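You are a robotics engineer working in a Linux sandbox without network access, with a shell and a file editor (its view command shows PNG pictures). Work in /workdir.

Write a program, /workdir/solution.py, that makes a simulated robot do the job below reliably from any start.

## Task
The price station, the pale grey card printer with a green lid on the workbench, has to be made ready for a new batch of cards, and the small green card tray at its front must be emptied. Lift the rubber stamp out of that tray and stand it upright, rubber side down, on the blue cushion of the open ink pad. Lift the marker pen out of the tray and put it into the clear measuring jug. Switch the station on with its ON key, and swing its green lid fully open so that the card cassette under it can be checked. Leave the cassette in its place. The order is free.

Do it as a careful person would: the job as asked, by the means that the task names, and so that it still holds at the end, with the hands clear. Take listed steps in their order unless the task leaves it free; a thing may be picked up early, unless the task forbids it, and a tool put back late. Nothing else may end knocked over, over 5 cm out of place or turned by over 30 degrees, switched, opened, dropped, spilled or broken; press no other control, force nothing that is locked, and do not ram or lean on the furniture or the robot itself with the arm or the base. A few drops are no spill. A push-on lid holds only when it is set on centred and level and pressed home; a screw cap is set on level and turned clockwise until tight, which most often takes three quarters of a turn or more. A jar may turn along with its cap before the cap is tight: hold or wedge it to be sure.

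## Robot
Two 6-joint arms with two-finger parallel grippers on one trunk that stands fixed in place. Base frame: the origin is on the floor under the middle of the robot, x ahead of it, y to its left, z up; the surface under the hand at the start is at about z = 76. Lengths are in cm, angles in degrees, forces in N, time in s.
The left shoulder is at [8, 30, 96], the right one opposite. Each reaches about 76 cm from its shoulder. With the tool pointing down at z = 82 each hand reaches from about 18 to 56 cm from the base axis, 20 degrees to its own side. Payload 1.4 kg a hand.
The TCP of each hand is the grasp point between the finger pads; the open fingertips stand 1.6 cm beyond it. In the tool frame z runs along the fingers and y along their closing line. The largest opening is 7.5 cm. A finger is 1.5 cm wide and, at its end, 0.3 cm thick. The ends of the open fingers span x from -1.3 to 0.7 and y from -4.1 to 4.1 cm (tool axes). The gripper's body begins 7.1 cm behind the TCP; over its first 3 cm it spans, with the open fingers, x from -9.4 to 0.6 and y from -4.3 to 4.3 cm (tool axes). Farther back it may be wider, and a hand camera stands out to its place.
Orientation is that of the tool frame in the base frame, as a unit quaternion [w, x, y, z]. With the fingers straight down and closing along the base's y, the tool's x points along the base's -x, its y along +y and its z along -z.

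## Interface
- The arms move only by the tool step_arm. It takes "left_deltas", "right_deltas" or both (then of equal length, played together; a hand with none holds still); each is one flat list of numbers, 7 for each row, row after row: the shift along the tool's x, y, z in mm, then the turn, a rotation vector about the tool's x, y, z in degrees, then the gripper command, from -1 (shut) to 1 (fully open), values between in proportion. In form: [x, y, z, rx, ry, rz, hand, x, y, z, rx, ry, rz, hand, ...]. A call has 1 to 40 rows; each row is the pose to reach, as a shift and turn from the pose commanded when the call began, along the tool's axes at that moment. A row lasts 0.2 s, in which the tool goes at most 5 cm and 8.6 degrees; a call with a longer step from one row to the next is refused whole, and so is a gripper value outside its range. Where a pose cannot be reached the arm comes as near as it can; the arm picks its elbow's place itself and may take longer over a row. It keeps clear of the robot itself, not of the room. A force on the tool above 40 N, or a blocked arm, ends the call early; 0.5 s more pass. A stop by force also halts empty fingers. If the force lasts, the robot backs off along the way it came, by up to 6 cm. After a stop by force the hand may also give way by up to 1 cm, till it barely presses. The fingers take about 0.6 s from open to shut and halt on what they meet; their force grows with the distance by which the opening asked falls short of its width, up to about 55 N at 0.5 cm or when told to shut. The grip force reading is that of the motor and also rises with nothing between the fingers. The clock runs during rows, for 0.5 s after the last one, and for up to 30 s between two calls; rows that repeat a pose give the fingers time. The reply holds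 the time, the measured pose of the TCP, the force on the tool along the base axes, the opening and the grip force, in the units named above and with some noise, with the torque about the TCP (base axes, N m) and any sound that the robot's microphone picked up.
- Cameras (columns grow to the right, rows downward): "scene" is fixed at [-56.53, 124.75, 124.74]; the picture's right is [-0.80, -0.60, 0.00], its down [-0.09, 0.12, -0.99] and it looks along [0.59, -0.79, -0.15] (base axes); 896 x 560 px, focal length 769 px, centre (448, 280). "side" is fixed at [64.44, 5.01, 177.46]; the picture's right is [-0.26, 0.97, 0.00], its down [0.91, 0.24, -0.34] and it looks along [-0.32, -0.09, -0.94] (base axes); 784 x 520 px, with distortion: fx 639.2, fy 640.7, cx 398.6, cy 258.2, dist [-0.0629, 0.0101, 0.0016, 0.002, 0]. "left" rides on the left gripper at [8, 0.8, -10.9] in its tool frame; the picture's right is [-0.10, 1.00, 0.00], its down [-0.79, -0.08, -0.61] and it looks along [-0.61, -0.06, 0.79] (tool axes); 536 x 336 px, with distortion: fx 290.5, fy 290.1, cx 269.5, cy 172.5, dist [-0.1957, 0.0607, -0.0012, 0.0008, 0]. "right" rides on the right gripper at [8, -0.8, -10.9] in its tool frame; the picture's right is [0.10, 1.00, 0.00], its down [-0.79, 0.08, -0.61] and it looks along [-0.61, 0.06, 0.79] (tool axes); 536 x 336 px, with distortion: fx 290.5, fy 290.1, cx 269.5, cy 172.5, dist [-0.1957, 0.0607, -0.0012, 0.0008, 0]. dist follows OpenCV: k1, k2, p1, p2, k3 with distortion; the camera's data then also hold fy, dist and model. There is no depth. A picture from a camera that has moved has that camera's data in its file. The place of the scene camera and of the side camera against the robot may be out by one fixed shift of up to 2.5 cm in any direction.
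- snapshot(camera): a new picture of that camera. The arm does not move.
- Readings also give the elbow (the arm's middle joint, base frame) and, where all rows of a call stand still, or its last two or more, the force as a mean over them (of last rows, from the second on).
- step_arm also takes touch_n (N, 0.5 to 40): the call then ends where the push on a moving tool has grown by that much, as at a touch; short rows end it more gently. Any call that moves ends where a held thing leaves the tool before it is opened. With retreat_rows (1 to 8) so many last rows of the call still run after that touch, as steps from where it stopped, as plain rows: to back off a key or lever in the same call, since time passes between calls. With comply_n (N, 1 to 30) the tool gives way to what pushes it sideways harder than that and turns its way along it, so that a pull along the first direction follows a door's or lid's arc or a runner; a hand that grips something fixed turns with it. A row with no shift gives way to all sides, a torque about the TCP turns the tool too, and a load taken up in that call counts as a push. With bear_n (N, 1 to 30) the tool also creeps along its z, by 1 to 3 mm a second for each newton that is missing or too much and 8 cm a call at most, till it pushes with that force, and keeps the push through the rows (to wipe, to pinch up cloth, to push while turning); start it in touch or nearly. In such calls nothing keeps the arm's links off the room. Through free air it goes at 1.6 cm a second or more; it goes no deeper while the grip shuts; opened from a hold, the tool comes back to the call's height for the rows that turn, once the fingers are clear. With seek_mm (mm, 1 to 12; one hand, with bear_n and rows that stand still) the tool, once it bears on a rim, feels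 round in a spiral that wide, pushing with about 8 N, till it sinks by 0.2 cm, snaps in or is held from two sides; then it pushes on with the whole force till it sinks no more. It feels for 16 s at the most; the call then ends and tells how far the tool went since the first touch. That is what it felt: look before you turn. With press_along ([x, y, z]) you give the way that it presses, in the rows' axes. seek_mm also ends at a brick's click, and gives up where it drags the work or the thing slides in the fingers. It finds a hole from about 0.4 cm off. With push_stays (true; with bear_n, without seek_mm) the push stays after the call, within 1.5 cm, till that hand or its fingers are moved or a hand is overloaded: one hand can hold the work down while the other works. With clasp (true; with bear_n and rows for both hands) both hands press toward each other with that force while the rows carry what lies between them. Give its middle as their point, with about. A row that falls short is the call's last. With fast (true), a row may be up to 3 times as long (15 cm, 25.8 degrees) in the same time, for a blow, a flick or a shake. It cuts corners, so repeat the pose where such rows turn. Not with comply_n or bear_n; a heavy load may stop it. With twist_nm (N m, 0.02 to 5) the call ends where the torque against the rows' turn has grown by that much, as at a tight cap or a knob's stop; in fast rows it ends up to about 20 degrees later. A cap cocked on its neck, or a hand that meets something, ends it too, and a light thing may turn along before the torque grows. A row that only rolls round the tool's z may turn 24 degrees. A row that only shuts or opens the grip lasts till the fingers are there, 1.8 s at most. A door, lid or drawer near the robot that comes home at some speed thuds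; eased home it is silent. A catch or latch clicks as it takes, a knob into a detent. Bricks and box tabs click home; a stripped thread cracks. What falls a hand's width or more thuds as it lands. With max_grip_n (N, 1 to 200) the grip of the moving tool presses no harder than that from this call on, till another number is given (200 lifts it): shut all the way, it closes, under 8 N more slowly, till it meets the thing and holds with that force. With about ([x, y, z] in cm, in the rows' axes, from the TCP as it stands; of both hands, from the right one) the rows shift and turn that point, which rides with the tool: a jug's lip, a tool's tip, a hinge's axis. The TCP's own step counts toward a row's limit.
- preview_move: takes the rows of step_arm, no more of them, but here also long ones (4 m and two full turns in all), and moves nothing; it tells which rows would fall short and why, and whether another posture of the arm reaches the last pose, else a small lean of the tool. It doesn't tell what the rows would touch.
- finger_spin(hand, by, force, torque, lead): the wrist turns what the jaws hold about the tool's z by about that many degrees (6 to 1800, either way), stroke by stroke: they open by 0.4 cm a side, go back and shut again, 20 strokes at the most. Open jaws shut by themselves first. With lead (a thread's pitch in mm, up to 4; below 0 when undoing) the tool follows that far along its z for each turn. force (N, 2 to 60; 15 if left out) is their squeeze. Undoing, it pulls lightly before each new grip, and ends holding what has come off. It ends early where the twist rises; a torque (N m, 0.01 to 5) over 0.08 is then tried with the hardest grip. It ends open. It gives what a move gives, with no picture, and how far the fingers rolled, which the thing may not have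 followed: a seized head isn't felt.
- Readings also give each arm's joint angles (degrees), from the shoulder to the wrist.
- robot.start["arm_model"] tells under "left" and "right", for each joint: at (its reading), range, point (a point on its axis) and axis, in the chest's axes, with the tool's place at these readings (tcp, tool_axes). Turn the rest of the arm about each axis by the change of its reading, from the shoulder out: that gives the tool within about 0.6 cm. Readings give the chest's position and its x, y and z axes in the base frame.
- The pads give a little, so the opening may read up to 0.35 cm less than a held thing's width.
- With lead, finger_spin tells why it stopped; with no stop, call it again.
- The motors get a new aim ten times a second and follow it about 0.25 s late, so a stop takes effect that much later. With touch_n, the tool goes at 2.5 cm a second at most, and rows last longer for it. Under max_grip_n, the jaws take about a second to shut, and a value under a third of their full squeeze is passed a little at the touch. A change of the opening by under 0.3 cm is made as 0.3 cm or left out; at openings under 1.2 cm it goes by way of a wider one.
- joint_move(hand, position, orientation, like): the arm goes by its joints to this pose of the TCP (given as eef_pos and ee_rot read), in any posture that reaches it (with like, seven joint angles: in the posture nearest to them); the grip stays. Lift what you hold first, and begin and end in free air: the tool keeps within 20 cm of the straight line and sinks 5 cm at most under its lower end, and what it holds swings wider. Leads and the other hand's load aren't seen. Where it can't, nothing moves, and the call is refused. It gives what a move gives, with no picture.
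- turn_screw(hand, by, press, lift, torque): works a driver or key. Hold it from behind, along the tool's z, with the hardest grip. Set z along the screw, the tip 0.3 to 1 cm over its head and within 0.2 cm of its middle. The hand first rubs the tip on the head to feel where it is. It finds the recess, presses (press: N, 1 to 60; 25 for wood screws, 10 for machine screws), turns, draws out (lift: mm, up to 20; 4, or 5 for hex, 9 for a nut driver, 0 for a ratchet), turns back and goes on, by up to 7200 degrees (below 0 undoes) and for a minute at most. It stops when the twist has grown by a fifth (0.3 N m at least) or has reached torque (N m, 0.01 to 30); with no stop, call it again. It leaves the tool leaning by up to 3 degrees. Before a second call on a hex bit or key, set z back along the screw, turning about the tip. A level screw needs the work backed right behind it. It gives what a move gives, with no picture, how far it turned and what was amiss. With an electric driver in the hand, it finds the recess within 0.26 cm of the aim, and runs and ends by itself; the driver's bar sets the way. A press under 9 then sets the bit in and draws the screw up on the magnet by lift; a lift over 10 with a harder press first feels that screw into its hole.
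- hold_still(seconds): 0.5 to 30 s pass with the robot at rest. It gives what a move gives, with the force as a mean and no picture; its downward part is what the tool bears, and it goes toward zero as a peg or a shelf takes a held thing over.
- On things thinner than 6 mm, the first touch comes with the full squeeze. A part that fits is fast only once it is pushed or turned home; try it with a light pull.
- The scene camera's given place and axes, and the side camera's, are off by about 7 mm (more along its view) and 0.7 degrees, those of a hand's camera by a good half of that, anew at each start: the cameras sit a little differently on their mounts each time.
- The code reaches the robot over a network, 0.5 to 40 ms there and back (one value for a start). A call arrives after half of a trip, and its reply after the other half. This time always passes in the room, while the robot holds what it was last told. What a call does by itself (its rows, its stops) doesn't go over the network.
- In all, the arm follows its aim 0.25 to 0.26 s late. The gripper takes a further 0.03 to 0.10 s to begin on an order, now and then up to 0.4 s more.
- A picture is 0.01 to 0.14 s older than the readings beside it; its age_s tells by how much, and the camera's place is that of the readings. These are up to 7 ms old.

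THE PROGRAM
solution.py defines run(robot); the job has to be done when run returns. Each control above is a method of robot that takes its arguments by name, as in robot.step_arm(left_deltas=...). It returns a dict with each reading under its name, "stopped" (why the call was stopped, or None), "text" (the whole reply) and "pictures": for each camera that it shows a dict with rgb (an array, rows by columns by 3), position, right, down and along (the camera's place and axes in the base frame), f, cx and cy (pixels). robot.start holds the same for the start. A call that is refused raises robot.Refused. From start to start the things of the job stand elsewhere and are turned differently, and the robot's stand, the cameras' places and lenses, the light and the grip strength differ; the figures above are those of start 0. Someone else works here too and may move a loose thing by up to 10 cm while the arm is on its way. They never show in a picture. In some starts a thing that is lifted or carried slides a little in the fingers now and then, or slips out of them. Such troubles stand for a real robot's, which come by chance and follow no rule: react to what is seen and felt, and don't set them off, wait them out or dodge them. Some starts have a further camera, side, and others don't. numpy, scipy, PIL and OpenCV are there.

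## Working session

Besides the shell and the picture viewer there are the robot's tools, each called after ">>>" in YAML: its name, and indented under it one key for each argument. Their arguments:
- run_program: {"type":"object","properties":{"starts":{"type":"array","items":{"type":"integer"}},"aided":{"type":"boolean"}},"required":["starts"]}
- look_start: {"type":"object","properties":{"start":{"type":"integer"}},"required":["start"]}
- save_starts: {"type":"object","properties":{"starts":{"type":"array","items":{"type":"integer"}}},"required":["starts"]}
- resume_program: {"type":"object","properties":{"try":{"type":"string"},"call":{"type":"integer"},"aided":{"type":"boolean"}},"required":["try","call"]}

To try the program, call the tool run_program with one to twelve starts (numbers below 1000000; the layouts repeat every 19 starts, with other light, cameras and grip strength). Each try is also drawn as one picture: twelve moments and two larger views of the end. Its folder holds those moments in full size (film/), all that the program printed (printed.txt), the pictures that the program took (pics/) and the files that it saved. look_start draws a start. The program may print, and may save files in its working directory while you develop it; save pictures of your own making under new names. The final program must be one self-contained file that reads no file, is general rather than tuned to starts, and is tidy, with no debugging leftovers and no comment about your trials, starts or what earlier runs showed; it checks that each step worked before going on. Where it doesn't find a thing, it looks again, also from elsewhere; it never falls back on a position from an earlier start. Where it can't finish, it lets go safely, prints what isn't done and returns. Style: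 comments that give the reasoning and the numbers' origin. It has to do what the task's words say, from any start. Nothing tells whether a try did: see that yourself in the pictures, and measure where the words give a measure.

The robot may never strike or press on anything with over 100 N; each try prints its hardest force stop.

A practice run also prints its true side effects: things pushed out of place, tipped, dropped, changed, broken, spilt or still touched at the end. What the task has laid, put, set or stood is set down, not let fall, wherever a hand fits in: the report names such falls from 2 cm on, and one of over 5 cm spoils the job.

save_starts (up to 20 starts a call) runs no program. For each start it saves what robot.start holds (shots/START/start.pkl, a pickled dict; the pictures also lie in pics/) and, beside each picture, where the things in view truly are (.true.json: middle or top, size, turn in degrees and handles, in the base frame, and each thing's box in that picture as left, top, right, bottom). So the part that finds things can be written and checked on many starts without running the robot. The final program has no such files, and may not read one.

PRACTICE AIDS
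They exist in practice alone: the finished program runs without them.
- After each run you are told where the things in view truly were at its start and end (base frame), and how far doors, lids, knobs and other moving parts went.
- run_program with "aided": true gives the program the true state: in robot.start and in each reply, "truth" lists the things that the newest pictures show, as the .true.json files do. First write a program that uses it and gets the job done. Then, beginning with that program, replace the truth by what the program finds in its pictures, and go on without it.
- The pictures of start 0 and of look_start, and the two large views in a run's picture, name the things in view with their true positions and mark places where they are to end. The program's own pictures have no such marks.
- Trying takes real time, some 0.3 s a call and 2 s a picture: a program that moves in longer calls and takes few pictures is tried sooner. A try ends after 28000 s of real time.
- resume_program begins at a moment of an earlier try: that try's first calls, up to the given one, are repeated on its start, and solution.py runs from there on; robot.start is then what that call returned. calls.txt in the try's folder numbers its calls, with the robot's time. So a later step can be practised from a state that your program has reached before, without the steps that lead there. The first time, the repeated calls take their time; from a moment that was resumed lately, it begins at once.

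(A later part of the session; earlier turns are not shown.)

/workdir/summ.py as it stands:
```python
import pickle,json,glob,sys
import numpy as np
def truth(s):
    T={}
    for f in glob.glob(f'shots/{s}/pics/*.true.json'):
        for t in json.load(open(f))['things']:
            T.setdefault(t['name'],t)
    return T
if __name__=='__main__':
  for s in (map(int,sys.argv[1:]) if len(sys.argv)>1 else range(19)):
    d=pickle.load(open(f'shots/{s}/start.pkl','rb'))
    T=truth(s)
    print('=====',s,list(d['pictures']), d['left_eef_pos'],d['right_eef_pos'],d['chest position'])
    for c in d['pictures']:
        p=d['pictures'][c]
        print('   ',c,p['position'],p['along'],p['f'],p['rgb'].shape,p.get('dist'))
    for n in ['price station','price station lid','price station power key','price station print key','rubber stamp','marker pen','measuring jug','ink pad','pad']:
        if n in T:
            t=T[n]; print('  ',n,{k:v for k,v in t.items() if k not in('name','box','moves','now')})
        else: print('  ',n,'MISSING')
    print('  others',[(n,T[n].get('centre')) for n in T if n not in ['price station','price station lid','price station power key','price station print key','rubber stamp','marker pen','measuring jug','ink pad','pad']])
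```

```bash
cd /workdir; mkdir -p v; cat > mont.py <<'E'
import sys,cv2,numpy as np
def mont(files,out,cols=3,scale=1.0,labels=None):
    ims=[cv2.imread(f) if isinstance(f,str) else f for f in files]
    h=max(i.shape[0] for i in ims); w=max(i.shape[1] for i in ims)
    rows=(len(ims)+cols-1)//cols
    M=np.zeros((rows*h,cols*w,3),np.uint8)
    for k,i in enumerate(ims):
        i=i.copy()
        lab=labels[k] if labels else (files[k][-28:] if isinstance(files[k],str) else str(k))
        cv2.putText(i,lab,(4,16),0,0.5,(0,255,255),1)
        M[(k//cols)*h:(k//cols)*h+i.shape[0],(k%cols)*w:(k%cols)*w+i.shape[1]]=i
    if scale!=1: M=cv2.resize(M,None,fx=scale,fy=scale,interpolation=cv2.INTER_AREA if scale<1 else cv2.INTER_CUBIC)
    cv2.imwrite(out,M)
if __name__=='__main__':
    mont(sys.argv[4:],sys.argv[1],int(sys.argv[2]),float(sys.argv[3]))
E
python3 mont.py v/a.png 2 1 shots/{1,2,3,4}/pics/000_side.png; python3 mont.py v/b.png 2 1 shots/{3,4,6,15}/pics/000_scene.png
```

```text
(no output)
```

View /workdir/v/a.png

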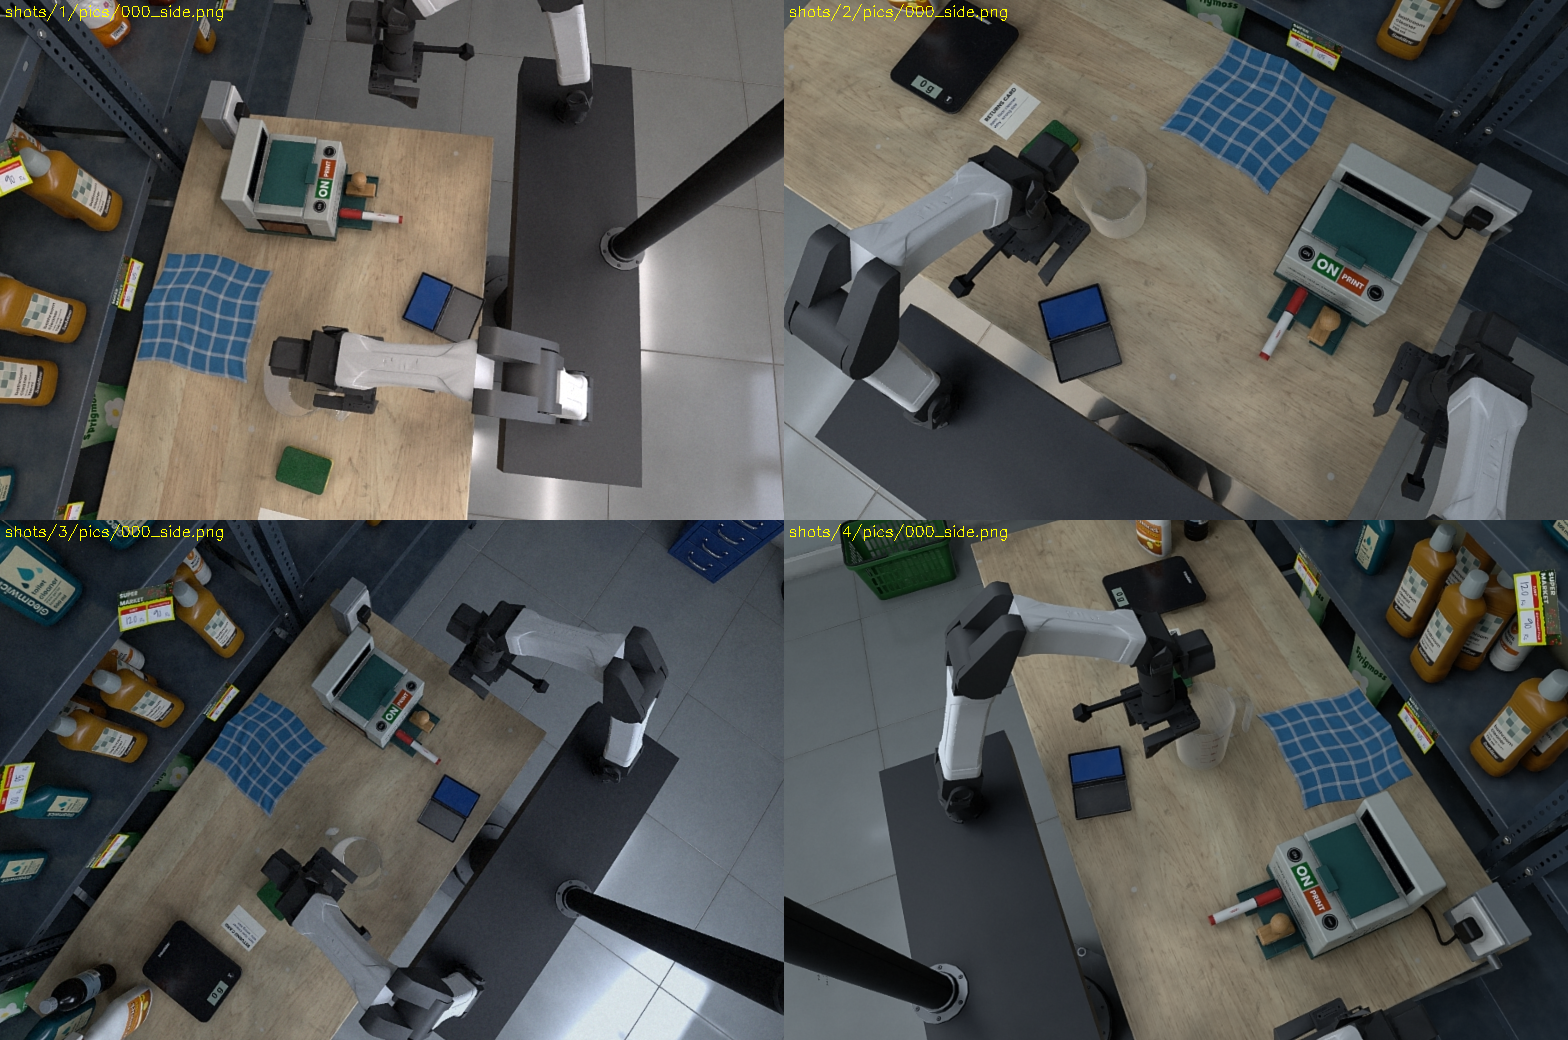

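View /workdir/v/b.png

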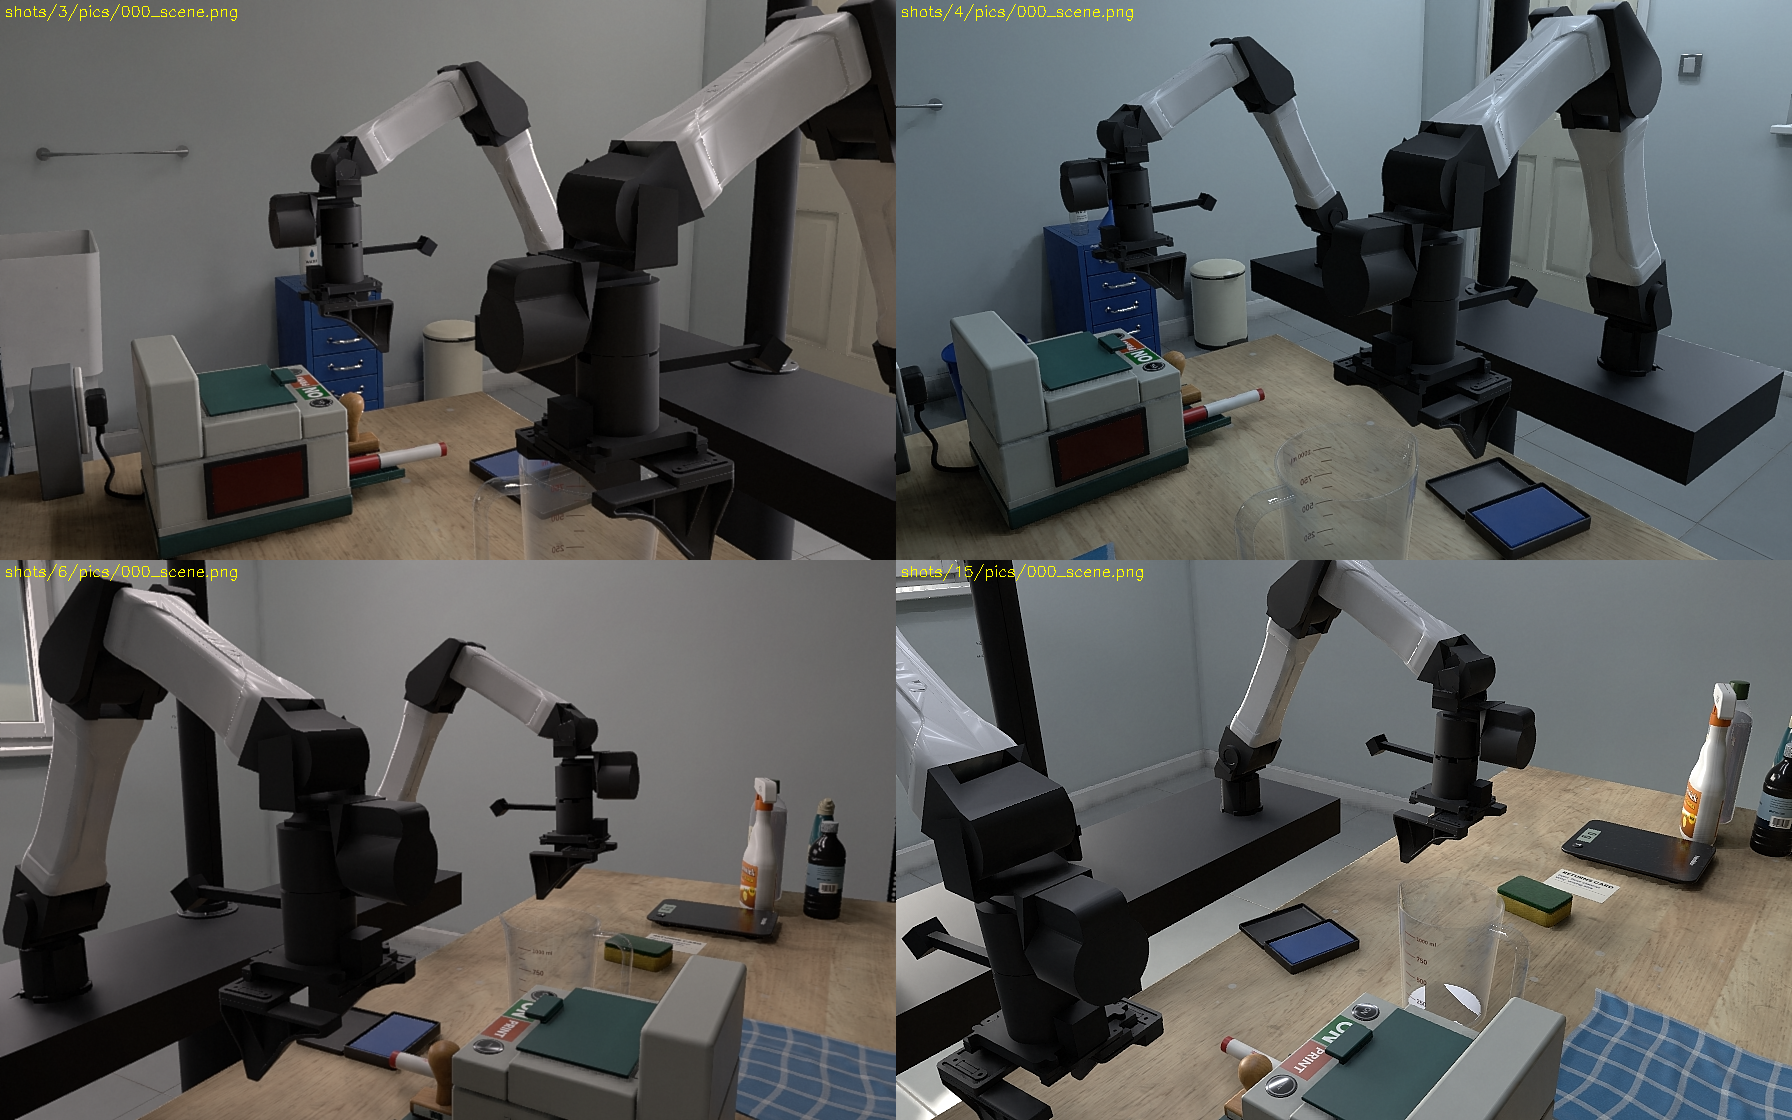

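```bash
cd /workdir; python3 - <<'E'
import cv2
from mont import mont
a=cv2.imread('shots/3/pics/000_scene.png')[320:560,110:470]
b=cv2.imread('shots/6/pics/000_scene.png')[320:560,400:760]
c=cv2.imread('shots/15/pics/000_scene.png')[320:560,300:660]
d=cv2.imread('shots/4/pics/000_scene.png')[300:540,40:400]
g=lambda i:(255*(i/255.)**0.7).astype('uint8')
mont([cv2.resize(g(i),None,fx=2.3,fy=2.3,interpolation=cv2.INTER_CUBIC) for i in (a,b,c,d)],'v/a.png',2)
E
```

```text
(no output)
```

View /workdir/v/a.png

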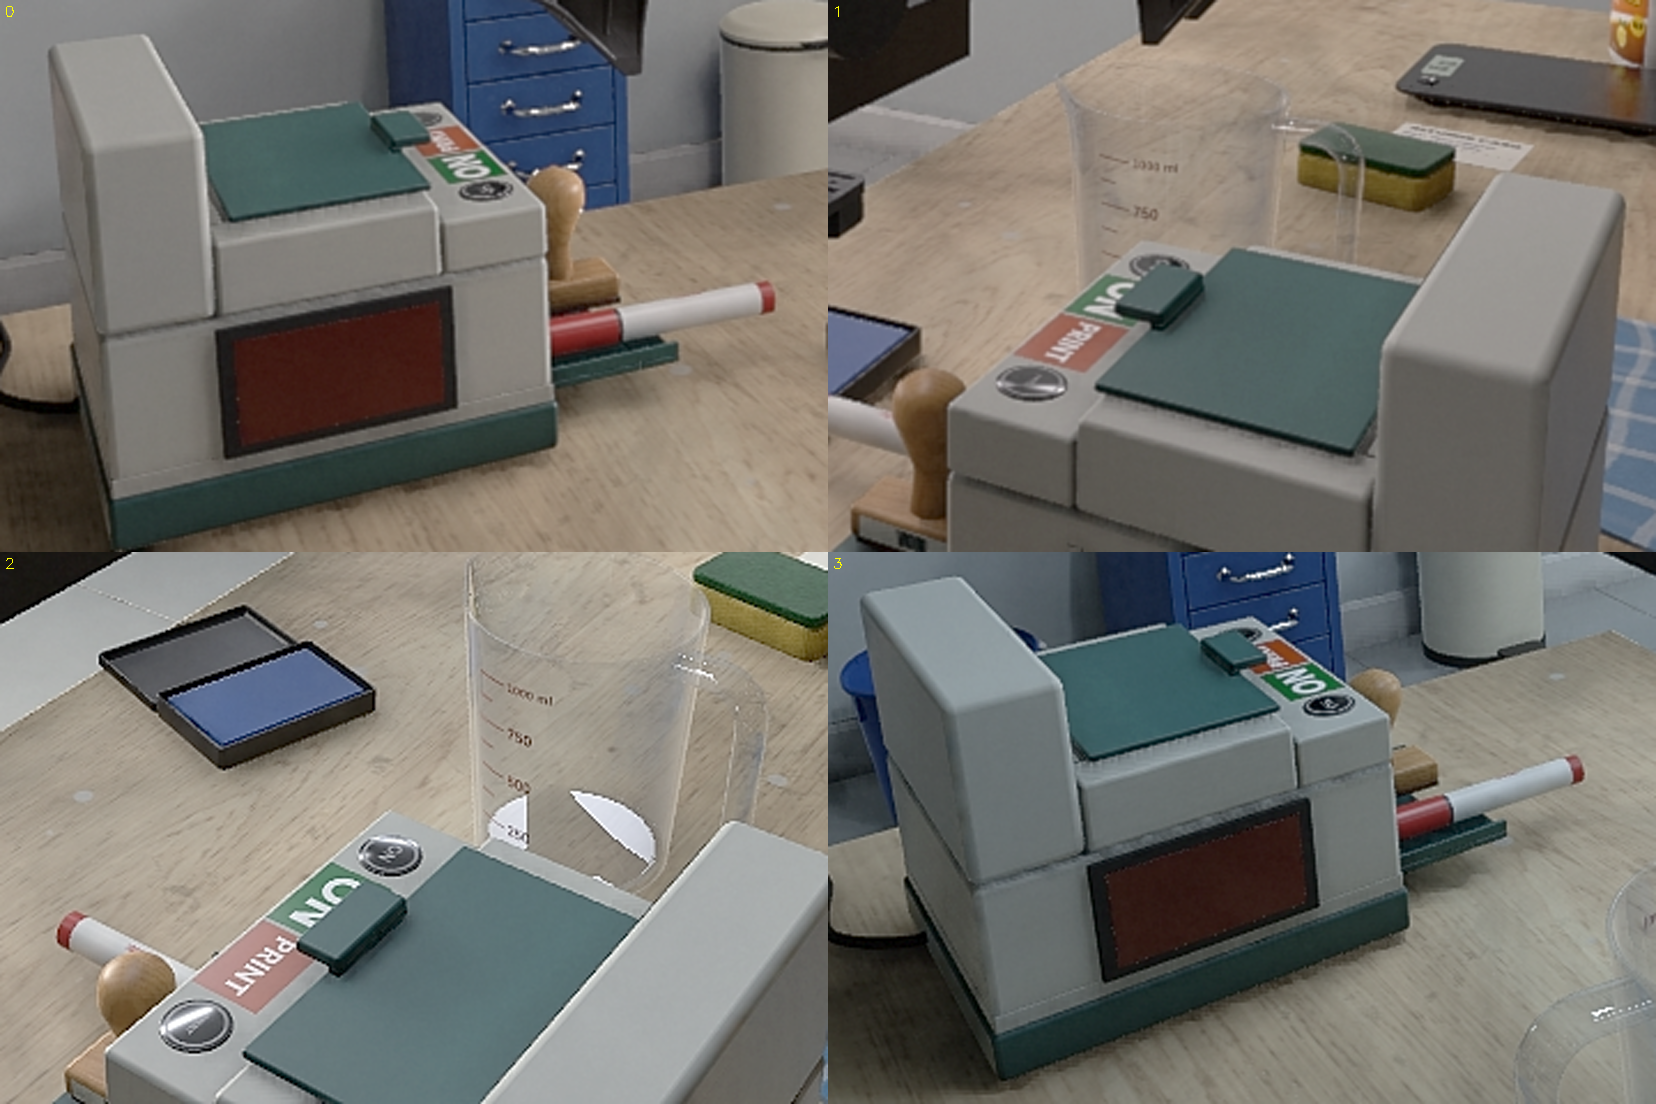

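>>> save_starts:
  starts: [19,20,21,22,23,24,25,26,27,28,29,30,31,32,33,34,35,36,37]

```text
shots/19: start.pkl, pics/000_scene.true.json, pics/000_right.true.json, pics/000_left.true.json, pics/000_side.true.json
shots/20: start.pkl, pics/000_scene.true.json, pics/000_right.true.json, pics/000_left.true.json, pics/000_side.true.json
shots/21: start.pkl, pics/000_scene.true.json, pics/000_right.true.json, pics/000_left.true.json, pics/000_side.true.json
shots/22: start.pkl, pics/000_scene.true.json, pics/000_right.true.json, pics/000_left.true.json, pics/000_side.true.json
shots/23: start.pkl, pics/000_scene.true.json, pics/000_right.true.json, pics/000_left.true.json, pics/000_side.true.json
shots/24: start.pkl, pics/000_scene.true.json, pics/000_right.true.json, pics/000_left.true.json, pics/000_side.true.json
shots/25: start.pkl, pics/000_scene.true.json, pics/000_right.true.json, pics/000_left.true.json, pics/000_side.true.json
shots/26: start.pkl, pics/000_scene.true.json, pics/000_right.true.json, pics/000_left.true.json, pics/000_side.true.json
shots/27: start.pkl, pics/000_scene.true.json, pics/000_right.true.json, pics/000_left.true.json, pics/000_side.true.json
shots/28: start.pkl, pics/000_scene.true.json, pics/000_right.true.json, pics/000_left.true.json, pics/000_side.true.json
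shots/29: start.pkl, pics/000_scene.true.json, pics/000_right.true.json, pics/000_left.true.json, pics/000_side.true.json
shots/30: start.pkl, pics/000_scene.true.json, pics/000_right.true.json, pics/000_left.true.json, pics/000_side.true.json
shots/31: start.pkl, pics/000_scene.true.json, pics/000_right.true.json, pics/000_left.true.json, pics/000_side.true.json
shots/32: start.pkl, pics/000_scene.true.json, pics/000_right.true.json, pics/000_left.true.json, pics/000_side.true.json
shots/33: start.pkl, pics/000_scene.true.json, pics/000_right.true.json, pics/000_left.true.json, pics/000_side.true.json
shots/34: start.pkl, pics/000_scene.true.json, pics/000_right.true.json, pics/000_left.true.json, pics/000_side.true.json
shots/35: start.pkl, pics/000_scene.true.json, pics/000_right.true.json, pics/000_left.true.json, pics/000_side.true.json
shots/36: start.pkl, pics/000_scene.true.json, pics/000_right.true.json, pics/000_left.true.json, pics/000_side.true.json
shots/37: start.pkl, pics/000_scene.true.json, pics/000_right.true.json, pics/000_left.true.json, pics/000_side.true.json
```

```bash
cd /workdir; python3 summ.py 19 20 21 | grep -v others | cut -c1-200; cat > kin.py <<'E'
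import numpy as np, pickle
from scipy.spatial.transform import Rotation as Rot
def rot(axis,deg):
    a=np.asarray(axis,float); n=np.linalg.norm(a)
    if n<1e-9: return np.eye(3)
    x,y,z=a/n; t=np.radians(deg); K=np.array([[0,-z,y],[z,0,-x],[-y,x,0]])
    return np.eye(3)+np.sin(t)*K+(1-np.cos(t))*K@K
class Kin:
    def __init__(s,start,hand):
        m=start['arm_model'][hand]; k=[0,1,3,4,5,6]
        c=np.array(start['chest position']); A=np.array(start['chest axes']).T
        s.at=np.array(m['at'])[k]; s.rng=np.array(m['range'])[k]
        s.pt=np.array(m['point'])[k]@A.T+c; s.ax=np.array(m['axis'])[k]@A.T
        s.ax/=np.linalg.norm(s.ax,axis=1)[:,None]
        s.tcp=A@np.array(m['tcp'])+c; s.R=Rot.from_matrix(A@np.array(m['tool_axes']).T).as_matrix()
    def fk(s,q,full=False):
        R=np.eye(3); t=np.zeros(3); P=[];Ax=[]
        for i in range(6):
            P.append(R@s.pt[i]+t); Ax.append(R@s.ax[i])
            r=rot(s.ax[i],q[i]-s.at[i]); t=t+R@(s.pt[i]-r@s.pt[i]); R=R@r
        p=R@s.tcp+t
        return (p,R@s.R,np.array(P),np.array(Ax)) if full else (p,R@s.R)
    def ik(s,p,R,q0=None,it=60):
        q=np.array(s.at if q0 is None else q0,float)
        for _ in range(it):
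            pp,RR,P,Ax=s.fk(q,True)
            e=np.r_[p-pp,20*Rot.from_matrix(R@RR.T).as_rotvec()]
            if np.linalg.norm(e)<0.01: break
            J=np.r_[np.cross(Ax,pp-P).T,20*Ax.T]
            dq=np.degrees(np.linalg.solve(J.T@J+0.5*np.eye(6),J.T@e))
            dq*=min(1,25/np.abs(dq).max())
            q=np.clip(q+dq,s.rng[:,0],s.rng[:,1])
        return q,np.linalg.norm(e)
    def margin(s,q): return np.minimum(q-s.rng[:,0],s.rng[:,1]-q).min()
DOWN=np.array([[-1,0,0],[0,1,0],[0,0,-1.]])
X,Y,Z=np.eye(3)
E
python3 - <<'E'
from kin import *
np.set_printoptions(precision=0,suppress=True)
d=pickle.load(open('shots/0/start.pkl','rb'))
K={h:Kin(d,h) for h in('left','right')}
for hand in K:
  k=K[hand]
  for pen in ([40.8,-8.8,79.3],[45.8,-8.8,79.3],[40.8,-3.8,79.3],[35.8,-13.8,79.3]):
    print(hand,pen)
    for th in (0,15,30,45):
      out=[]
      for ph in (-45,-30,-15,0,15,30,45):
        R=rot(X,ph)@rot(Y,-th)@rot(Z,180)@DOWN
        best=None
        for q6 in (-110,110):
            q0=k.at.copy(); q0[5]=q6; q0[0]=50
            q,e=k.ik(np.array(pen),R,q0)
            if best is None or e<best[1]: best=(q,e)
        out.append('%5.1f/%4.0f'%(best[1],k.margin(best[0])))
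      print('  th',th,out)
E
```

```text
===== 19 ['scene', 'right', 'left', 'side'] [39.75, 29.78, 88.48] [39.75, -30.15, 88.39] [-0.01, 0.0, 96.0]
    scene [ 83.39 -62.69 123.9 ] [-0.4955  0.8178 -0.2927] 759.4 (560, 896, 3) None
    right [ 31.7  -30.98  99.28] [ 0.611   0.0621 -0.7893] 290.5 (336, 536, 3) [-0.1957  0.0607 -0.0012  0.0008  0.    ]
    left [31.74 30.71 99.35] [ 0.6105 -0.0682 -0.7891] 290.5 (336, 536, 3) [-0.1957  0.0607 -0.0012  0.0008  0.    ]
    side [ 14.53   1.59 179.91] [ 0.3109 -0.0196 -0.9503] 449.8 (520, 784, 3) [-0.0629  0.0101  0.0016  0.002   0.    ]
   price station {'centre': [59.3, -11.9, 85.2], 'size': [18.2, 27.4, 18.5], 'yaw': -90.0, 'tilt': 0, 'foot_top_z': [76.0, 94.5]}
   price station lid {'centre': [62.0, -12.0, 89.7], 'handles': [[57.2, -12.0, 90.3]], 'axis': [0.0, 1.0, 0.0], 'pivot': [66.8, -12.0, 89.7], 'shut_open': [0.0, 92.0]}
   price station power key {'centre': [55.2, -6.0, 88.6], 'handles': [[55.2, -6.0, 88.7]], 'axis': [0.0, 0.0, -1.0], 'shut_open': [0.0, 0.2]}
   price station print key {'centre': [55.2, -18.0, 88.6], 'handles': [[55.2, -18.0, 88.7]], 'axis': [0.0, 0.0, -1.0], 'shut_open': [0.0, 0.2]}
   rubber stamp {'centre': [49.0, -14.5, 82.3], 'size': [6.2, 3.2, 7.8], 'yaw': 0.0, 'tilt': 0, 'foot_top_z': [78.4, 86.2], 'handles': [[49.0, -14.5, 84.5]]}
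   marker pen {'centre': [46.0, -8.8, 79.3], 'size': [13.5, 2.0, 1.8], 'yaw': 0.0, 'tilt': 1, 'foot_top_z': [78.3, 80.3]}
   measuring jug {'centre': [53.5, 13.9, 83.2], 'size': [17.3, 12.0, 14.5], 'yaw': -77.0, 'tilt': 0, 'foot_top_z': [76.0, 90.5], 'handles': [[55.3, 6.0, 84.0]]}
   ink pad {'centre': [28.4, 8.1, 76.8], 'size': [11.0, 14.4, 1.6], 'yaw': 30.0, 'tilt': 0, 'foot_top_z': [76.0, 77.6]}
   pad {'top': [30.2, 5.0, 77.4], 'size': [9.6, 5.8], 'yaw': 30.0}
===== 20 ['scene', 'right', 'left', 'side'] [39.74, 30.0, 88.48] [39.41, -29.78, 88.42] [0.01, -0.0, 95.99]
    scene [ 81.79 110.38 128.77] [-0.363  -0.8961 -0.2555] 769.3 (560, 896, 3) None
    right [ 31.52 -30.69  99.44] [ 0.5976  0.0697 -0.7987] 290.5 (336, 536, 3) [-0.1957  0.0607 -0.0012  0.0008  0.    ]
    left [31.73 30.78 99.37] [ 0.6105 -0.0593 -0.7898] 290.5 (336, 536, 3) [-0.1957  0.0607 -0.0012  0.0008  0.    ]
    side [ 23.91  35.83 213.1 ] [ 0.1593 -0.2546 -0.9538] 666.9 (520, 784, 3) [-0.0629  0.0101  0.0016  0.002   0.    ]
   price station {'centre': [59.3, -6.9, 85.2], 'size': [18.2, 27.4, 18.5], 'yaw': -90.0, 'tilt': 0, 'foot_top_z': [76.0, 94.5]}
   price station lid {'centre': [62.0, -7.0, 89.7], 'handles': [[57.2, -7.0, 90.3]], 'axis': [0.0, 1.0, 0.0], 'pivot': [66.8, -7.0, 89.7], 'shut_open': [0.0, 92.0]}
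   price station power key {'centre': [55.2, -1.0, 88.6], 'handles': [[55.2, -1.0, 88.7]], 'axis': [0.0, 0.0, -1.0], 'shut_open': [0.0, 0.2]}
   price station print key {'centre': [55.2, -13.0, 88.6], 'handles': [[55.2, -13.0, 88.7]], 'axis': [0.0, 0.0, -1.0], 'shut_open': [0.0, 0.2]}
   rubber stamp {'centre': [49.0, -9.5, 82.3], 'size': [6.2, 3.2, 7.8], 'yaw': 0.0, 'tilt': 0, 'foot_top_z': [78.4, 86.2], 'handles': [[49.0, -9.5, 84.5]]}
   marker pen {'centre': [46.0, -3.8, 79.3], 'size': [13.5, 2.0, 1.8], 'yaw': 0.0, 'tilt': 1, 'foot_top_z': [78.3, 80.3]}
   measuring jug {'centre': [52.0, 33.0, 83.2], 'size': [17.3, 12.0, 14.5], 'yaw': 150.0, 'tilt': 0, 'foot_top_z': [76.0, 90.5], 'handles': [[45.1, 37.1, 84.0]]}
   ink pad {'centre': [28.6, 14.1, 76.8], 'size': [11.0, 14.4, 1.6], 'yaw': 72.0, 'tilt': 0, 'foot_top_z': [76.0, 77.6]}
   pad {'top': [32.1, 13.0, 77.4], 'size': [9.6, 5.8], 'yaw': 72.0}
===== 21 ['scene', 'right', 'left', 'side'] [30.7, 30.29, 88.51] [39.75, -30.27, 88.4] [0.02, 0.0, 95.99]
    scene [ 83.23 106.11 136.25] [-0.3479 -0.88   -0.3233] 769.3 (560, 896, 3) None
    right [ 31.73 -30.96  99.3 ] [ 0.6115  0.0548 -0.7894] 290.5 (336, 536, 3) [-0.1957  0.0607 -0.0012  0.0008  0.    ]
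    left [22.59 30.99 99.34] [ 0.6156 -0.0521 -0.7863] 290.5 (336, 536, 3) [-0.1957  0.0607 -0.0012  0.0008  0.    ]
    side [ 39.71 -29.62 177.32] [ 0.035   0.4618 -0.8863] 602.5 (520, 784, 3) [-0.0629  0.0101  0.0016  0.002   0.    ]
   price station {'centre': [59.3, -11.9, 85.2], 'size': [18.2, 27.4, 18.5], 'yaw': -90.0, 'tilt': 0, 'foot_top_z': [76.0, 94.5]}
   price station lid {'centre': [62.0, -12.0, 89.7], 'handles': [[57.2, -12.0, 90.3]], 'axis': [0.0, 1.0, 0.0], 'pivot': [66.8, -12.0, 89.7], 'shut_open': [0.0, 92.0]}
   price station power key {'centre': [55.2, -6.0, 88.6], 'handles': [[55.2, -6.0, 88.7]], 'axis': [0.0, 0.0, -1.0], 'shut_open': [0.0, 0.2]}
   price station print key {'centre': [55.2, -18.0, 88.6], 'handles': [[55.2, -18.0, 88.7]], 'axis': [0.0, 0.0, -1.0], 'shut_open': [0.0, 0.2]}
   rubber stamp {'centre': [49.0, -14.5, 82.3], 'size': [6.2, 3.2, 7.8], 'yaw': 0.0, 'tilt': 0, 'foot_top_z': [78.4, 86.2], 'handles': [[49.0, -14.5, 84.5]]}
   marker pen {'centre': [46.0, -8.8, 79.3], 'size': [13.5, 2.0, 1.8], 'yaw': 0.0, 'tilt': 1, 'foot_top_z': [78.3, 80.3]}
   measuring jug {'centre': [49.8, 27.3, 83.2], 'size': [17.3, 12.0, 14.5], 'yaw': 46.0, 'tilt': 0, 'foot_top_z': [76.0, 90.5], 'handles': [[55.4, 33.0, 84.0]]}
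   ink pad {'centre': [27.1, 19.7, 76.8], 'size': [11.0, 14.4, 1.6], 'yaw': 139.0, 'tilt': 0, 'foot_top_z': [76.0, 77.6]}
   pad {'top': [29.5, 22.4, 77.4], 'size': [9.6, 5.8], 'yaw': 139.0}
left [40.8, -8.8, 79.3]
  th 0 ['  3.7/   0', '  4.5/   0', '  4.4/   0', '  3.6/   0', '  2.9/   0', '  7.6/   0', ' 12.1/   0']
  th 15 ['  0.7/   0', '  2.1/   0', '  2.7/   0', '  2.5/   0', '  1.7/   0', '  2.9/   0', '  8.8/   0']
  th 30 ['  0.0/   3', '  0.7/   0', '  1.8/   0', '  2.1/   0', '  1.9/   0', '  0.9/   0', '  3.9/   0']
  th 45 ['  0.0/   5', '  0.3/   0', '  1.8/   0', '  2.8/   0', '  3.3/   0', '  3.0/   0', '  1.7/   0']
left [45.8, -8.8, 79.3]
  th 0 ['  5.2/   0', '  6.1/   0', '  5.9/   0', '  5.1/   0', '  5.5/   0', '  8.3/   0', ' 11.9/   0']
  th 15 ['  2.1/   0', '  3.6/   0', '  4.3/   0', '  4.2/   0', '  3.4/   0', '  5.3/   0', '  8.8/   0']
  th 30 ['  0.2/   0', '  2.2/   0', '  3.5/   0', '  4.1/   0', '  4.0/   0', '  3.2/   0', '  5.8/   0']
  th 45 ['  0.0/   2', '  1.8/   0', '  3.7/   0', '  5.0/   0', '  5.8/   0', '  6.0/   0', '  5.1/   0']
left [40.8, -3.8, 79.3]
  th 0 ['  5.7/   0', '  6.3/   0', '  6.0/   0', '  4.9/   0', '  3.4/   0', '  5.8/   0', ' 11.6/   0']
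  th 15 ['  2.2/   0', '  3.6/   0', '  4.1/   0', '  3.8/   0', '  2.9/   0', '  1.4/   0', '  6.6/   0']
  th 30 ['  0.1/   0', '  2.0/   0', '  3.1/   0', '  3.5/   0', '  3.2/   0', '  2.2/   0', '  0.4/   0']
  th 45 ['  0.0/   2', '  1.3/   0', '  3.0/   0', '  4.2/   0', '  4.7/   0', '  4.6/   0', '  3.4/   0']
left [35.8, -13.8, 79.3]
  th 0 ['  0.5/   0', '  1.4/   0', '  1.4/   0', '  0.8/   0', '  3.1/   0', '  8.3/   0', ' 13.0/   0']
  th 15 ['  0.0/   5', '  0.0/   2', '  0.0/   1', '  0.0/   1', '  0.0/   3', '  5.4/   0', ' 10.5/   0']
  th 30 ['  0.0/   9', '  0.0/   6', '  0.0/   4', '  0.0/   3', '  0.0/   4', '  1.4/   0', '  7.5/   0']
  th 45 ['  0.0/  11', '  0.0/   7', '  0.0/   4', '  0.0/   2', '  0.0/   2', '  0.0/   4', '  2.8/   0']
right [40.8, -8.8, 79.3]
  th 0 ['  2.1/   0', '  4.9/   0', '  7.4/   0', '  9.5/   0', ' 11.2/   0', ' 12.5/   0', ' 13.2/   0']
  th 15 ['  2.7/   0', '  5.3/   0', '  7.2/   0', '  8.4/   0', '  9.0/   0', '  9.0/   0', '  8.0/   0']
  th 30 ['  4.9/   0', '  6.9/   0', '  7.8/   0', '  8.1/   0', '  7.6/   0', '  6.5/   0', '  4.4/   0']
  th 45 ['  9.9/   0', ' 10.3/   0', '  9.8/   0', '  8.8/   0', '  7.2/   0', '  5.1/   0', '  2.3/   0']
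right [45.8, -8.8, 79.3]
  th 0 ['  7.9/   0', '  6.4/   0', '  8.9/   0', ' 10.9/   0', ' 12.4/   0', ' 13.6/   0', ' 14.3/   0']
  th 15 ['  4.8/   0', '  7.3/   0', '  9.0/   0', ' 10.1/   0', ' 10.5/   0', ' 10.3/   0', '  9.1/   0']
  th 30 ['  7.9/   0', '  9.5/   0', ' 10.1/   0', '  9.9/   0', '  9.2/   0', '  7.8/   0', '  5.5/   0']
  th 45 [' 14.1/   0', ' 13.5/   0', ' 12.4/   0', ' 10.8/   0', '  8.9/   0', '  6.4/   0', '  3.3/   0']
right [40.8, -3.8, 79.3]
  th 0 [' 13.4/   0', '  3.3/   0', '  5.6/   0', '  7.5/   0', '  8.9/   0', '  9.7/   0', '  9.8/   0']
  th 15 ['  1.1/   0', '  3.5/   0', '  5.3/   0', '  6.4/   0', '  6.8/   0', '  6.6/   0', '  5.3/   0']
  th 30 ['  2.8/   0', '  4.7/   0', '  5.7/   0', '  6.0/   0', '  5.6/   0', '  4.4/   0', '  2.4/   0']
  th 45 ['  6.9/   0', '  7.7/   0', '  7.5/   0', '  6.7/   0', '  5.3/   0', '  3.4/   0', '  0.8/   0']
right [35.8, -13.8, 79.3]
  th 0 ['  1.7/   0', '  4.9/   0', '  7.7/   0', ' 10.2/   0', ' 12.5/   0', ' 14.5/   0', ' 16.4/   0']
  th 15 ['  2.3/   0', '  5.1/   0', '  7.3/   0', '  8.9/   0', ' 10.0/   0', ' 10.6/   0', ' 10.4/   0']
  th 30 ['  4.0/   0', '  6.2/   0', '  7.6/   0', '  8.2/   0', '  8.2/   0', '  7.4/   0', '  5.7/   0']
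  th 45 ['  8.2/   0', '  9.2/   0', '  9.2/   0', '  8.5/   0', '  7.3/   0', '  5.4/   0', '  9.1/   0']
```

```bash
cd /workdir; mkdir -p dev; cat > dev/exp1.py <<'E'
import time
def run(robot):
    LOG=[]
    st=robot.start
    last=[st]
    cmd={h:[np.array(st[h+'_eef_pos']),Rot.from_quat(np.roll(st[h+'_ee_rot'],-1)).as_matrix()] for h in('left','right')}
    grip={'left':1,'right':1}
    def meas(h):
        r=last[0]; return np.array(r[h+'_eef_pos']),Rot.from_quat(np.roll(r[h+'_ee_rot'],-1)).as_matrix()
    def go(h,p,R,g=None,**kw):
        p=np.array(p,float); p0,R0=cmd[h]
        if g is not None: grip[h]=g
        d=R0.T@(p-p0)*10; rv=Rot.from_matrix(R0.T@R).as_rotvec(degrees=True)
        n=int(max(np.linalg.norm(d)/25,np.linalg.norm(rv)/6,2))+1
        rows=[]
        for i in range(1,n+1): rows+=list(d*i/n)+list(rv*i/n)+[grip[h]]
        rows+=rows[-7:]
        t=time.time()
        r=robot.step_arm(**{h+'_deltas':[float(x) for x in rows]},**kw); last[0]=r; cmd[h]=[p,R]
        pm,Rm=meas(h)
        print(h,'go',p,'err',(pm-p).round(2),Rot.from_matrix(Rm@R.T).as_rotvec(degrees=True).round(2),r['stopped'],list(r.get('pictures',{})),r[h+'_ft_force'],'%.1f'%(time.time()-t),r['clock'])
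        return r
    def snap(c):
        r=robot.snapshot(camera=c); LOG.append((c,r,last[0])); return r
    def T(tilt,yaw=0,roll=0): return rot(Z,yaw)@rot(Y,-tilt)@rot(Z,roll)@DOWN
    r=go('left',[39.7,30,100],DOWN); print(r['text']); print([k for k in r])
    r=snap('left'); print(r['text']); print([k for k in r])
    go('right',[39.7,-30,100],DOWN)
    snap('right')
    print(robot.preview_move(right_deltas=[-300,0,0,0,0,0,1]))
    for p,R in [([42,-20,108],T(40,20)),([48,-14,104],T(35,10)),([52,-12,99],T(35,0)),([52,-12,96],T(50,0)),([46,-12,93],T(60,0)),([44,-12,94],T(25,0)),([48,-14.5,93],T(5,0)),([44,-9,90],T(15,0)),([40,-12,100],T(20,0)),([34,-30,105],T(30,0))]:
        go('right',p,R); snap('right')
    go('right',[34,-30,105],T(30,0),-1); go('right',[34,-30,105],T(30,0),-1); snap('right'); snap('scene')
    for p,R in [([36,28,112],T(30,-20)),([44,22,112],T(50,-20)),([52,16,110],T(50,-20)),([50,17,102],T(50,-20)),([55,14,100],T(40,-20)),([44,20,100],T(70,-20)),([36,12,102],T(10,-30)),([32,8,92],T(0,0)),([30,40,110],T(30,0))]:
        go('left',p,R); snap('left')
    snap('side');snap('scene')
    pickle.dump(LOG,open('log.pkl','wb'))
E
cat kin.py dev/exp1.py > solution.py
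```

```text
(no output)
```

>>> run_program:
  starts: [0]
  aided: true

```text
start 0: the program ran to its end; ended at 42 s after 49 calls; force stops 0; side effects: none; picture: runs/003_start0/film.png
truly, at the start (base frame, cm): rubber stamp middle [49.0, -14.5, 82.3], turned 0.0 degrees; pad top [30.2, 5.0, 77.4], turned 30.0 degrees; marker pen middle [46.0, -8.8, 79.3], turned 0.0 degrees; measuring jug middle [53.5, 13.9, 83.2], turned -77.0 degrees; price station power key middle [55.2, -6.0, 88.6], slid to -0.0 (shut 0.0, open 0.2); price station lid middle [62.0, -12.0, 89.7], turned to -0.0 degrees (shut 0.0, open 92.0); price station print key middle [55.2, -18.0, 88.6], slid to -0.0 (shut 0.0, open 0.2); sponge middle [52.0, 43.0, 77.6]; middle workbench drawer middle [43.2, 37.0, 63.8], slid to 0.0 (shut 0.0, open 47.5); ink pad middle [28.4, 8.1, 76.8], turned 30.0 degrees; price station middle [59.3, -11.9, 85.2], turned -90.0 degrees; returns card middle [55.0, 55.0, 76.0], turned -5.0 degrees; right workbench drawer middle [43.2, -3.5, 63.8], slid to 0.0 (shut 0.0, open 47.5); price station plug middle [77.8, -27.5, 84.8], turned -90.0 degrees; price station cord middle [75.7, -23.1, 77.5]; kitchen scale tare button middle [50.4, 65.5, 77.9], slid to -0.0 (shut 0.0, open 0.2)
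truly, at the end (base frame, cm): rubber stamp middle [49.0, -14.5, 82.3], turned 0.0 degrees; pad top [30.2, 5.0, 77.4], turned 30.0 degrees; marker pen middle [46.0, -8.8, 79.3], turned 0.0 degrees; measuring jug middle [53.5, 13.9, 83.2], turned -77.0 degrees; price station power key middle [55.2, -6.0, 88.6], slid to -0.0 (shut 0.0, open 0.2); price station lid middle [62.0, -12.0, 89.7], turned to -0.0 degrees (shut 0.0, open 92.0); price station print key middle [55.2, -18.0, 88.6], slid to -0.0 (shut 0.0, open 0.2); sponge middle [52.0, 43.0, 77.6]; price station middle [59.3, -11.9, 85.2], turned -90.0 degrees; returns card middle [55.0, 55.0, 76.0], turned -5.0 degrees
truly, parts that move: price station power key slides from 0 (shut) to 2 (open) mm: -0 at the start, -0 to -0 on the way, -0 at the end; price station lid turns from 0 (shut) to 92 (open) degrees: -0 at the start, -0 to -0 on the way, -0 at the end; price station print key slides from 0 (shut) to 2 (open) mm: -0 at the start, -0 to -0 on the way, -0 at the end; middle workbench drawer slides from 0 (shut) to 475 (open) mm: 0 at the start, 0 to 0 on the way, 0 at the end; right workbench drawer slides from 0 (shut) to 475 (open) mm: 0 at the start, 0 to 0 on the way, 0 at the end; kitchen scale tare button slides from 0 (shut) to 2 (open) mm: -0 at the start, -0 to -0 on the way, -0 at the end
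re': [50.4, 65.5, 77.9], 'handles': [[50.4, 65.5, 78.1]], 'moves': 'slides', 'axis': [0.0, 0.0, -1.0], 'now': -0.0, 'shut_open': [0.0, 0.2]}, {'name': 'right workbench drawer', 'centre': [43.2, -3.5, 63.8], 'handles': [[22.1, -3.5, 65.8]], 'moves': 'slides', 'axis': [-1.0, 0.0, 0.0], 'now': 0.0, 'shut_open': [0.0, 47.5]}], 'pictures': {}}
right go [ 42. -20. 108.] err [ 0.02 -0.14 -0.15] [-0.09  0.61 -0.51] None [] [2.4, -0.2, 1.7] 1.6 5.8
right go [ 48. -14. 104.] err [-0.09 -0.01 -0.01] [ 0.15 -0.18  0.27] None [] [-4.1, -2.6, -2.9] 1.1 7.4
right go [ 52. -12.  99.] err [-0.23 -0.27 -0.02] [-0.14  0.2   0.44] None [] [-2.7, -1.3, -1.3] 1.0 8.7
right go [ 52. -12.  96.] err [ 0.13 -0.09 -0.41] [-0.06  0.61 -0.15] None [] [4.6, 1.6, 0.6] 0.9 10.0
right go [ 46. -12.  93.] err [ 0.05 -0.07 -0.42] [-0.16  0.67  0.04] None [] [3.8, 2.5, -0.3] 0.9 11.3
right go [ 44. -12.  94.] err [-0.21  0.13  0.2 ] [-0.01 -0.29  0.58] None [] [-7.1, -4.0, -2.7] 1.4 13.3
right go [ 48.  -14.5  93. ] err [-0.09  0.12  0.36] [ 0.01 -0.62 -0.23] None [] [-7.3, -2.9, -2.7] 1.1 14.9
right go [44. -9. 90.] err [-0.03 -0.08 -0.54] [-0.04  0.64  0.34] None [] [5.2, 3.4, 1.1] 1.0 16.2
right go [ 40. -12. 100.] err [-0.05  0.03 -0.66] [ 0.04  1.   -0.23] None [] [-0.9, -0.2, -1.7] 1.2 17.9
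right go [ 34. -30. 105.] err [0.21 0.09 0.23] [-0.14 -0.49  0.08] None [] [3.0, 0.5, 2.6] 1.6 20.2
right go [ 34. -30. 105.] err [0.11 0.07 0.18] [ 0.11 -0.27  0.03] None [] [2.4, 0.2, 1.3] 1.1 22.0
right go [ 34. -30. 105.] err [0.11 0.07 0.17] [ 0.11 -0.27  0.03] None [] [2.6, 0.3, 0.7] 0.8 23.3
left go [ 36.  28. 112.] err [ 0.08  0.06 -0.17] [0.11 0.95 0.2 ] None [] [2.0, 0.0, 1.5] 1.3 25.2
left go [ 44.  22. 112.] err [-0.15  0.1   0.1 ] [ 0.21  0.22 -0.26] None [] [0.6, 0.7, 1.3] 1.3 26.9
left go [ 52.  16. 110.] err [-0.3   0.16  0.13] [ 0.23  0.37 -0.25] None [] [-4.3, 1.6, -2.1] 1.2 28.7
left go [ 50.  17. 102.] err [ 0.08 -0.04 -0.33] [0.33 0.87 0.  ] None [] [3.7, -1.6, 1.4] 1.1 30.2
left go [ 55.  14. 100.] err [-0.11  0.22  0.39] [-0.21 -0.62 -0.27] None [] [-5.8, 1.9, -2.6] 1.0 31.5
left go [ 44.  20. 100.] err [ 0.15  0.05 -0.08] [-0.07  0.44 -0.06] None [] [3.6, -2.5, 2.0] 1.5 33.4
left go [ 36.  12. 102.] err [-0.17  0.35  0.2 ] [-0.31 -0.49  0.08] None [] [-4.4, 4.1, -2.9] 2.3 36.4
left go [32.  8. 92.] err [0.16 0.18 0.45] [-0.23 -1.03 -0.11] None [] [0.9, -0.2, 1.8] 1.4 38.3
left go [ 30.  40. 110.] err [-0.08  0.04 -0.15] [ 0.25 -0.02 -0.05] None [] [-0.9, -2.3, -2.5] 2.5 42.0
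```

```bash
cd /workdir; ls runs/003_start0 runs/003_start0/pics; head -c 3500 runs/003_start0/printed.txt | cut -c1-900; cat runs/003_start0/calls.txt | head -8 | cut -c1-200; python3 mont.py v/a.png 3 1 $(ls runs/003_start0/pics/*right.png | tail -12)
```

```text
runs/003_start0:
calls.txt
film
film.png
log.pkl
pics
printed.txt
solution.py

runs/003_start0/pics:
000_left.json
000_left.png
000_right.json
000_right.png
000_scene.json
000_scene.png
000_side.json
000_side.png
002_left.json
002_left.png
004_right.json
004_right.png
008_right.json
008_right.png
010_right.json
010_right.png
012_right.json
012_right.png
014_right.json
014_right.png
017_right.json
017_right.png
019_right.json
019_right.png
021_right.json
021_right.png
023_right.json
023_right.png
026_right.json
026_right.png
028_right.json
028_right.png
032_right.json
032_right.png
033_scene.json
033_scene.png
035_left.json
035_left.png
037_left.json
037_left.png
040_left.json
040_left.png
042_left.json
042_left.png
044_left.json
044_left.png
046_left.json
046_left.png
049_left.json
049_left.png
051_left.json
051_left.png
054_left.json
054_left.png
055_side.json
055_side.png
056_scene.json
056_scene.png
left go [ 39.7  30.  100. ] err [-0.08 -0.08 -0.09] [ 0.34  0.11 -0.34] None [] [-6.9, -0.4, -3.2] 1.4 1.8
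clock: 1.8
left_eef_pos: [39.62, 29.92, 99.91]
left_ee_rot: [-0.001, 0.003, 1.0, 0.003]
left_ft_force: [-6.9, -0.4, -3.2]
left_wrist_torque: [0.03, -0.04, -0.07]
left_gripper_width: 7.51
left_finger_force: 0.0
left_joint angles: [0.2, 25.0, 0.0, 69.7, 85.5, 90.3, 0.0]
left_elbow: [19.1, 29.9, 119.89]
right_eef_pos: [39.76, -29.9, 88.41]
right_ee_rot: [0.001, -0.006, 1.0, -0.003]
right_ft_force: [0.1, 0.3, 0.0]
right_wrist_torque: [-0.01, 0.0, -0.04]
right_gripper_width: 7.51
right_finger_force: 0.1
right_joint angles: [0.3, 26.8, 0.0, 93.3, 59.8, 90.3, -0.4]
right_elbow: [19.9, -29.92, 119.6]
left joints allow a turn about the tool's z of: [120.0, -120.0]
chest position: [-0.01, 0.01, 96.0]
chest axes: [[1.0, 0.0, 0.0], [0.0, 1.0, 0.0], [0.0, 0.0, 1.0]]
['stopped', 'text', 'clock', 'left_eef_pos', 'left_ee_rot', 'left_ft_force', 'left_wrist_torque', 'left_gripper_width', 'left_finger_force', 'left_joint angles', 'left_elbow', 'right_eef_pos', 'right_ee_rot', 'right_ft_force', 'right_wrist_torque', 'right_gripper_width', 'right_finger_force', 'right_joint angles', 'right_elbow', "left joints allow a turn about the tool's z of", 'chest position', 'chest axes', 'truth', 'pictures']
taken
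['stopped', 'text', 'taken', 'truth', 'pictures']
right go [ 39.7 -30.  100. ] err [ 0.1   0.04 -0.05] [-0.23 -0.11  0.57] None [] [-5.5, 0.1, -2.0] 1.3 3.5
{'stopped': None, 'text': 'right hand would fall short: row 1 (row 1: joint 4 at its end (1 is at the shoulder); short by 28.1 cm and 0.0 degrees; no clear posture reaches the last pose from here)', 'right hand would fall short': 'row 1 (row 1: joint 4 at its end (1 is at the shoulder); short by 28.1 cm and 0.0 degrees; no clear posture reaches the last pose from here)', 'truth': [{'name': 'rubber stamp', 'centre': [49.0, -14.5, 82.3], 'size': [6.2, 3.2, 7.8], 'yaw': 0.0, 'tilt': 0, 'foot_top_z': [78.4, 86.2], 'handles': [[49.0, -14.5, 84.5]]}, {'name': 'pad', 'top': [30.2, 5.0, 77.4], 'size': [9.6, 5.8], 'yaw': 30.0}, {'name': 'marker pen', 'centre': [46.0, -8.8, 79.3], 'size': [13.5, 2.0, 1.8], 'yaw': 0.0, 'tilt': 1, 'foot_top_z': [78.3, 80.3]}, {'name': 'measuring jug', 'centre': [53.5, 13.9, 83.2], 'size': [17.3, 12.0, 14.5], 'yaw': -77.0, 'tilt': 0, 'foot_top_z': [76.0, 90.5], 'hand
1 1.8 s step_arm
2 1.8 s snapshot
3 3.5 s step_arm
4 3.5 s snapshot
5 3.5 s preview_move
6 5.8 s step_arm
7 5.8 s snapshot
8 7.4 s step_arm
```

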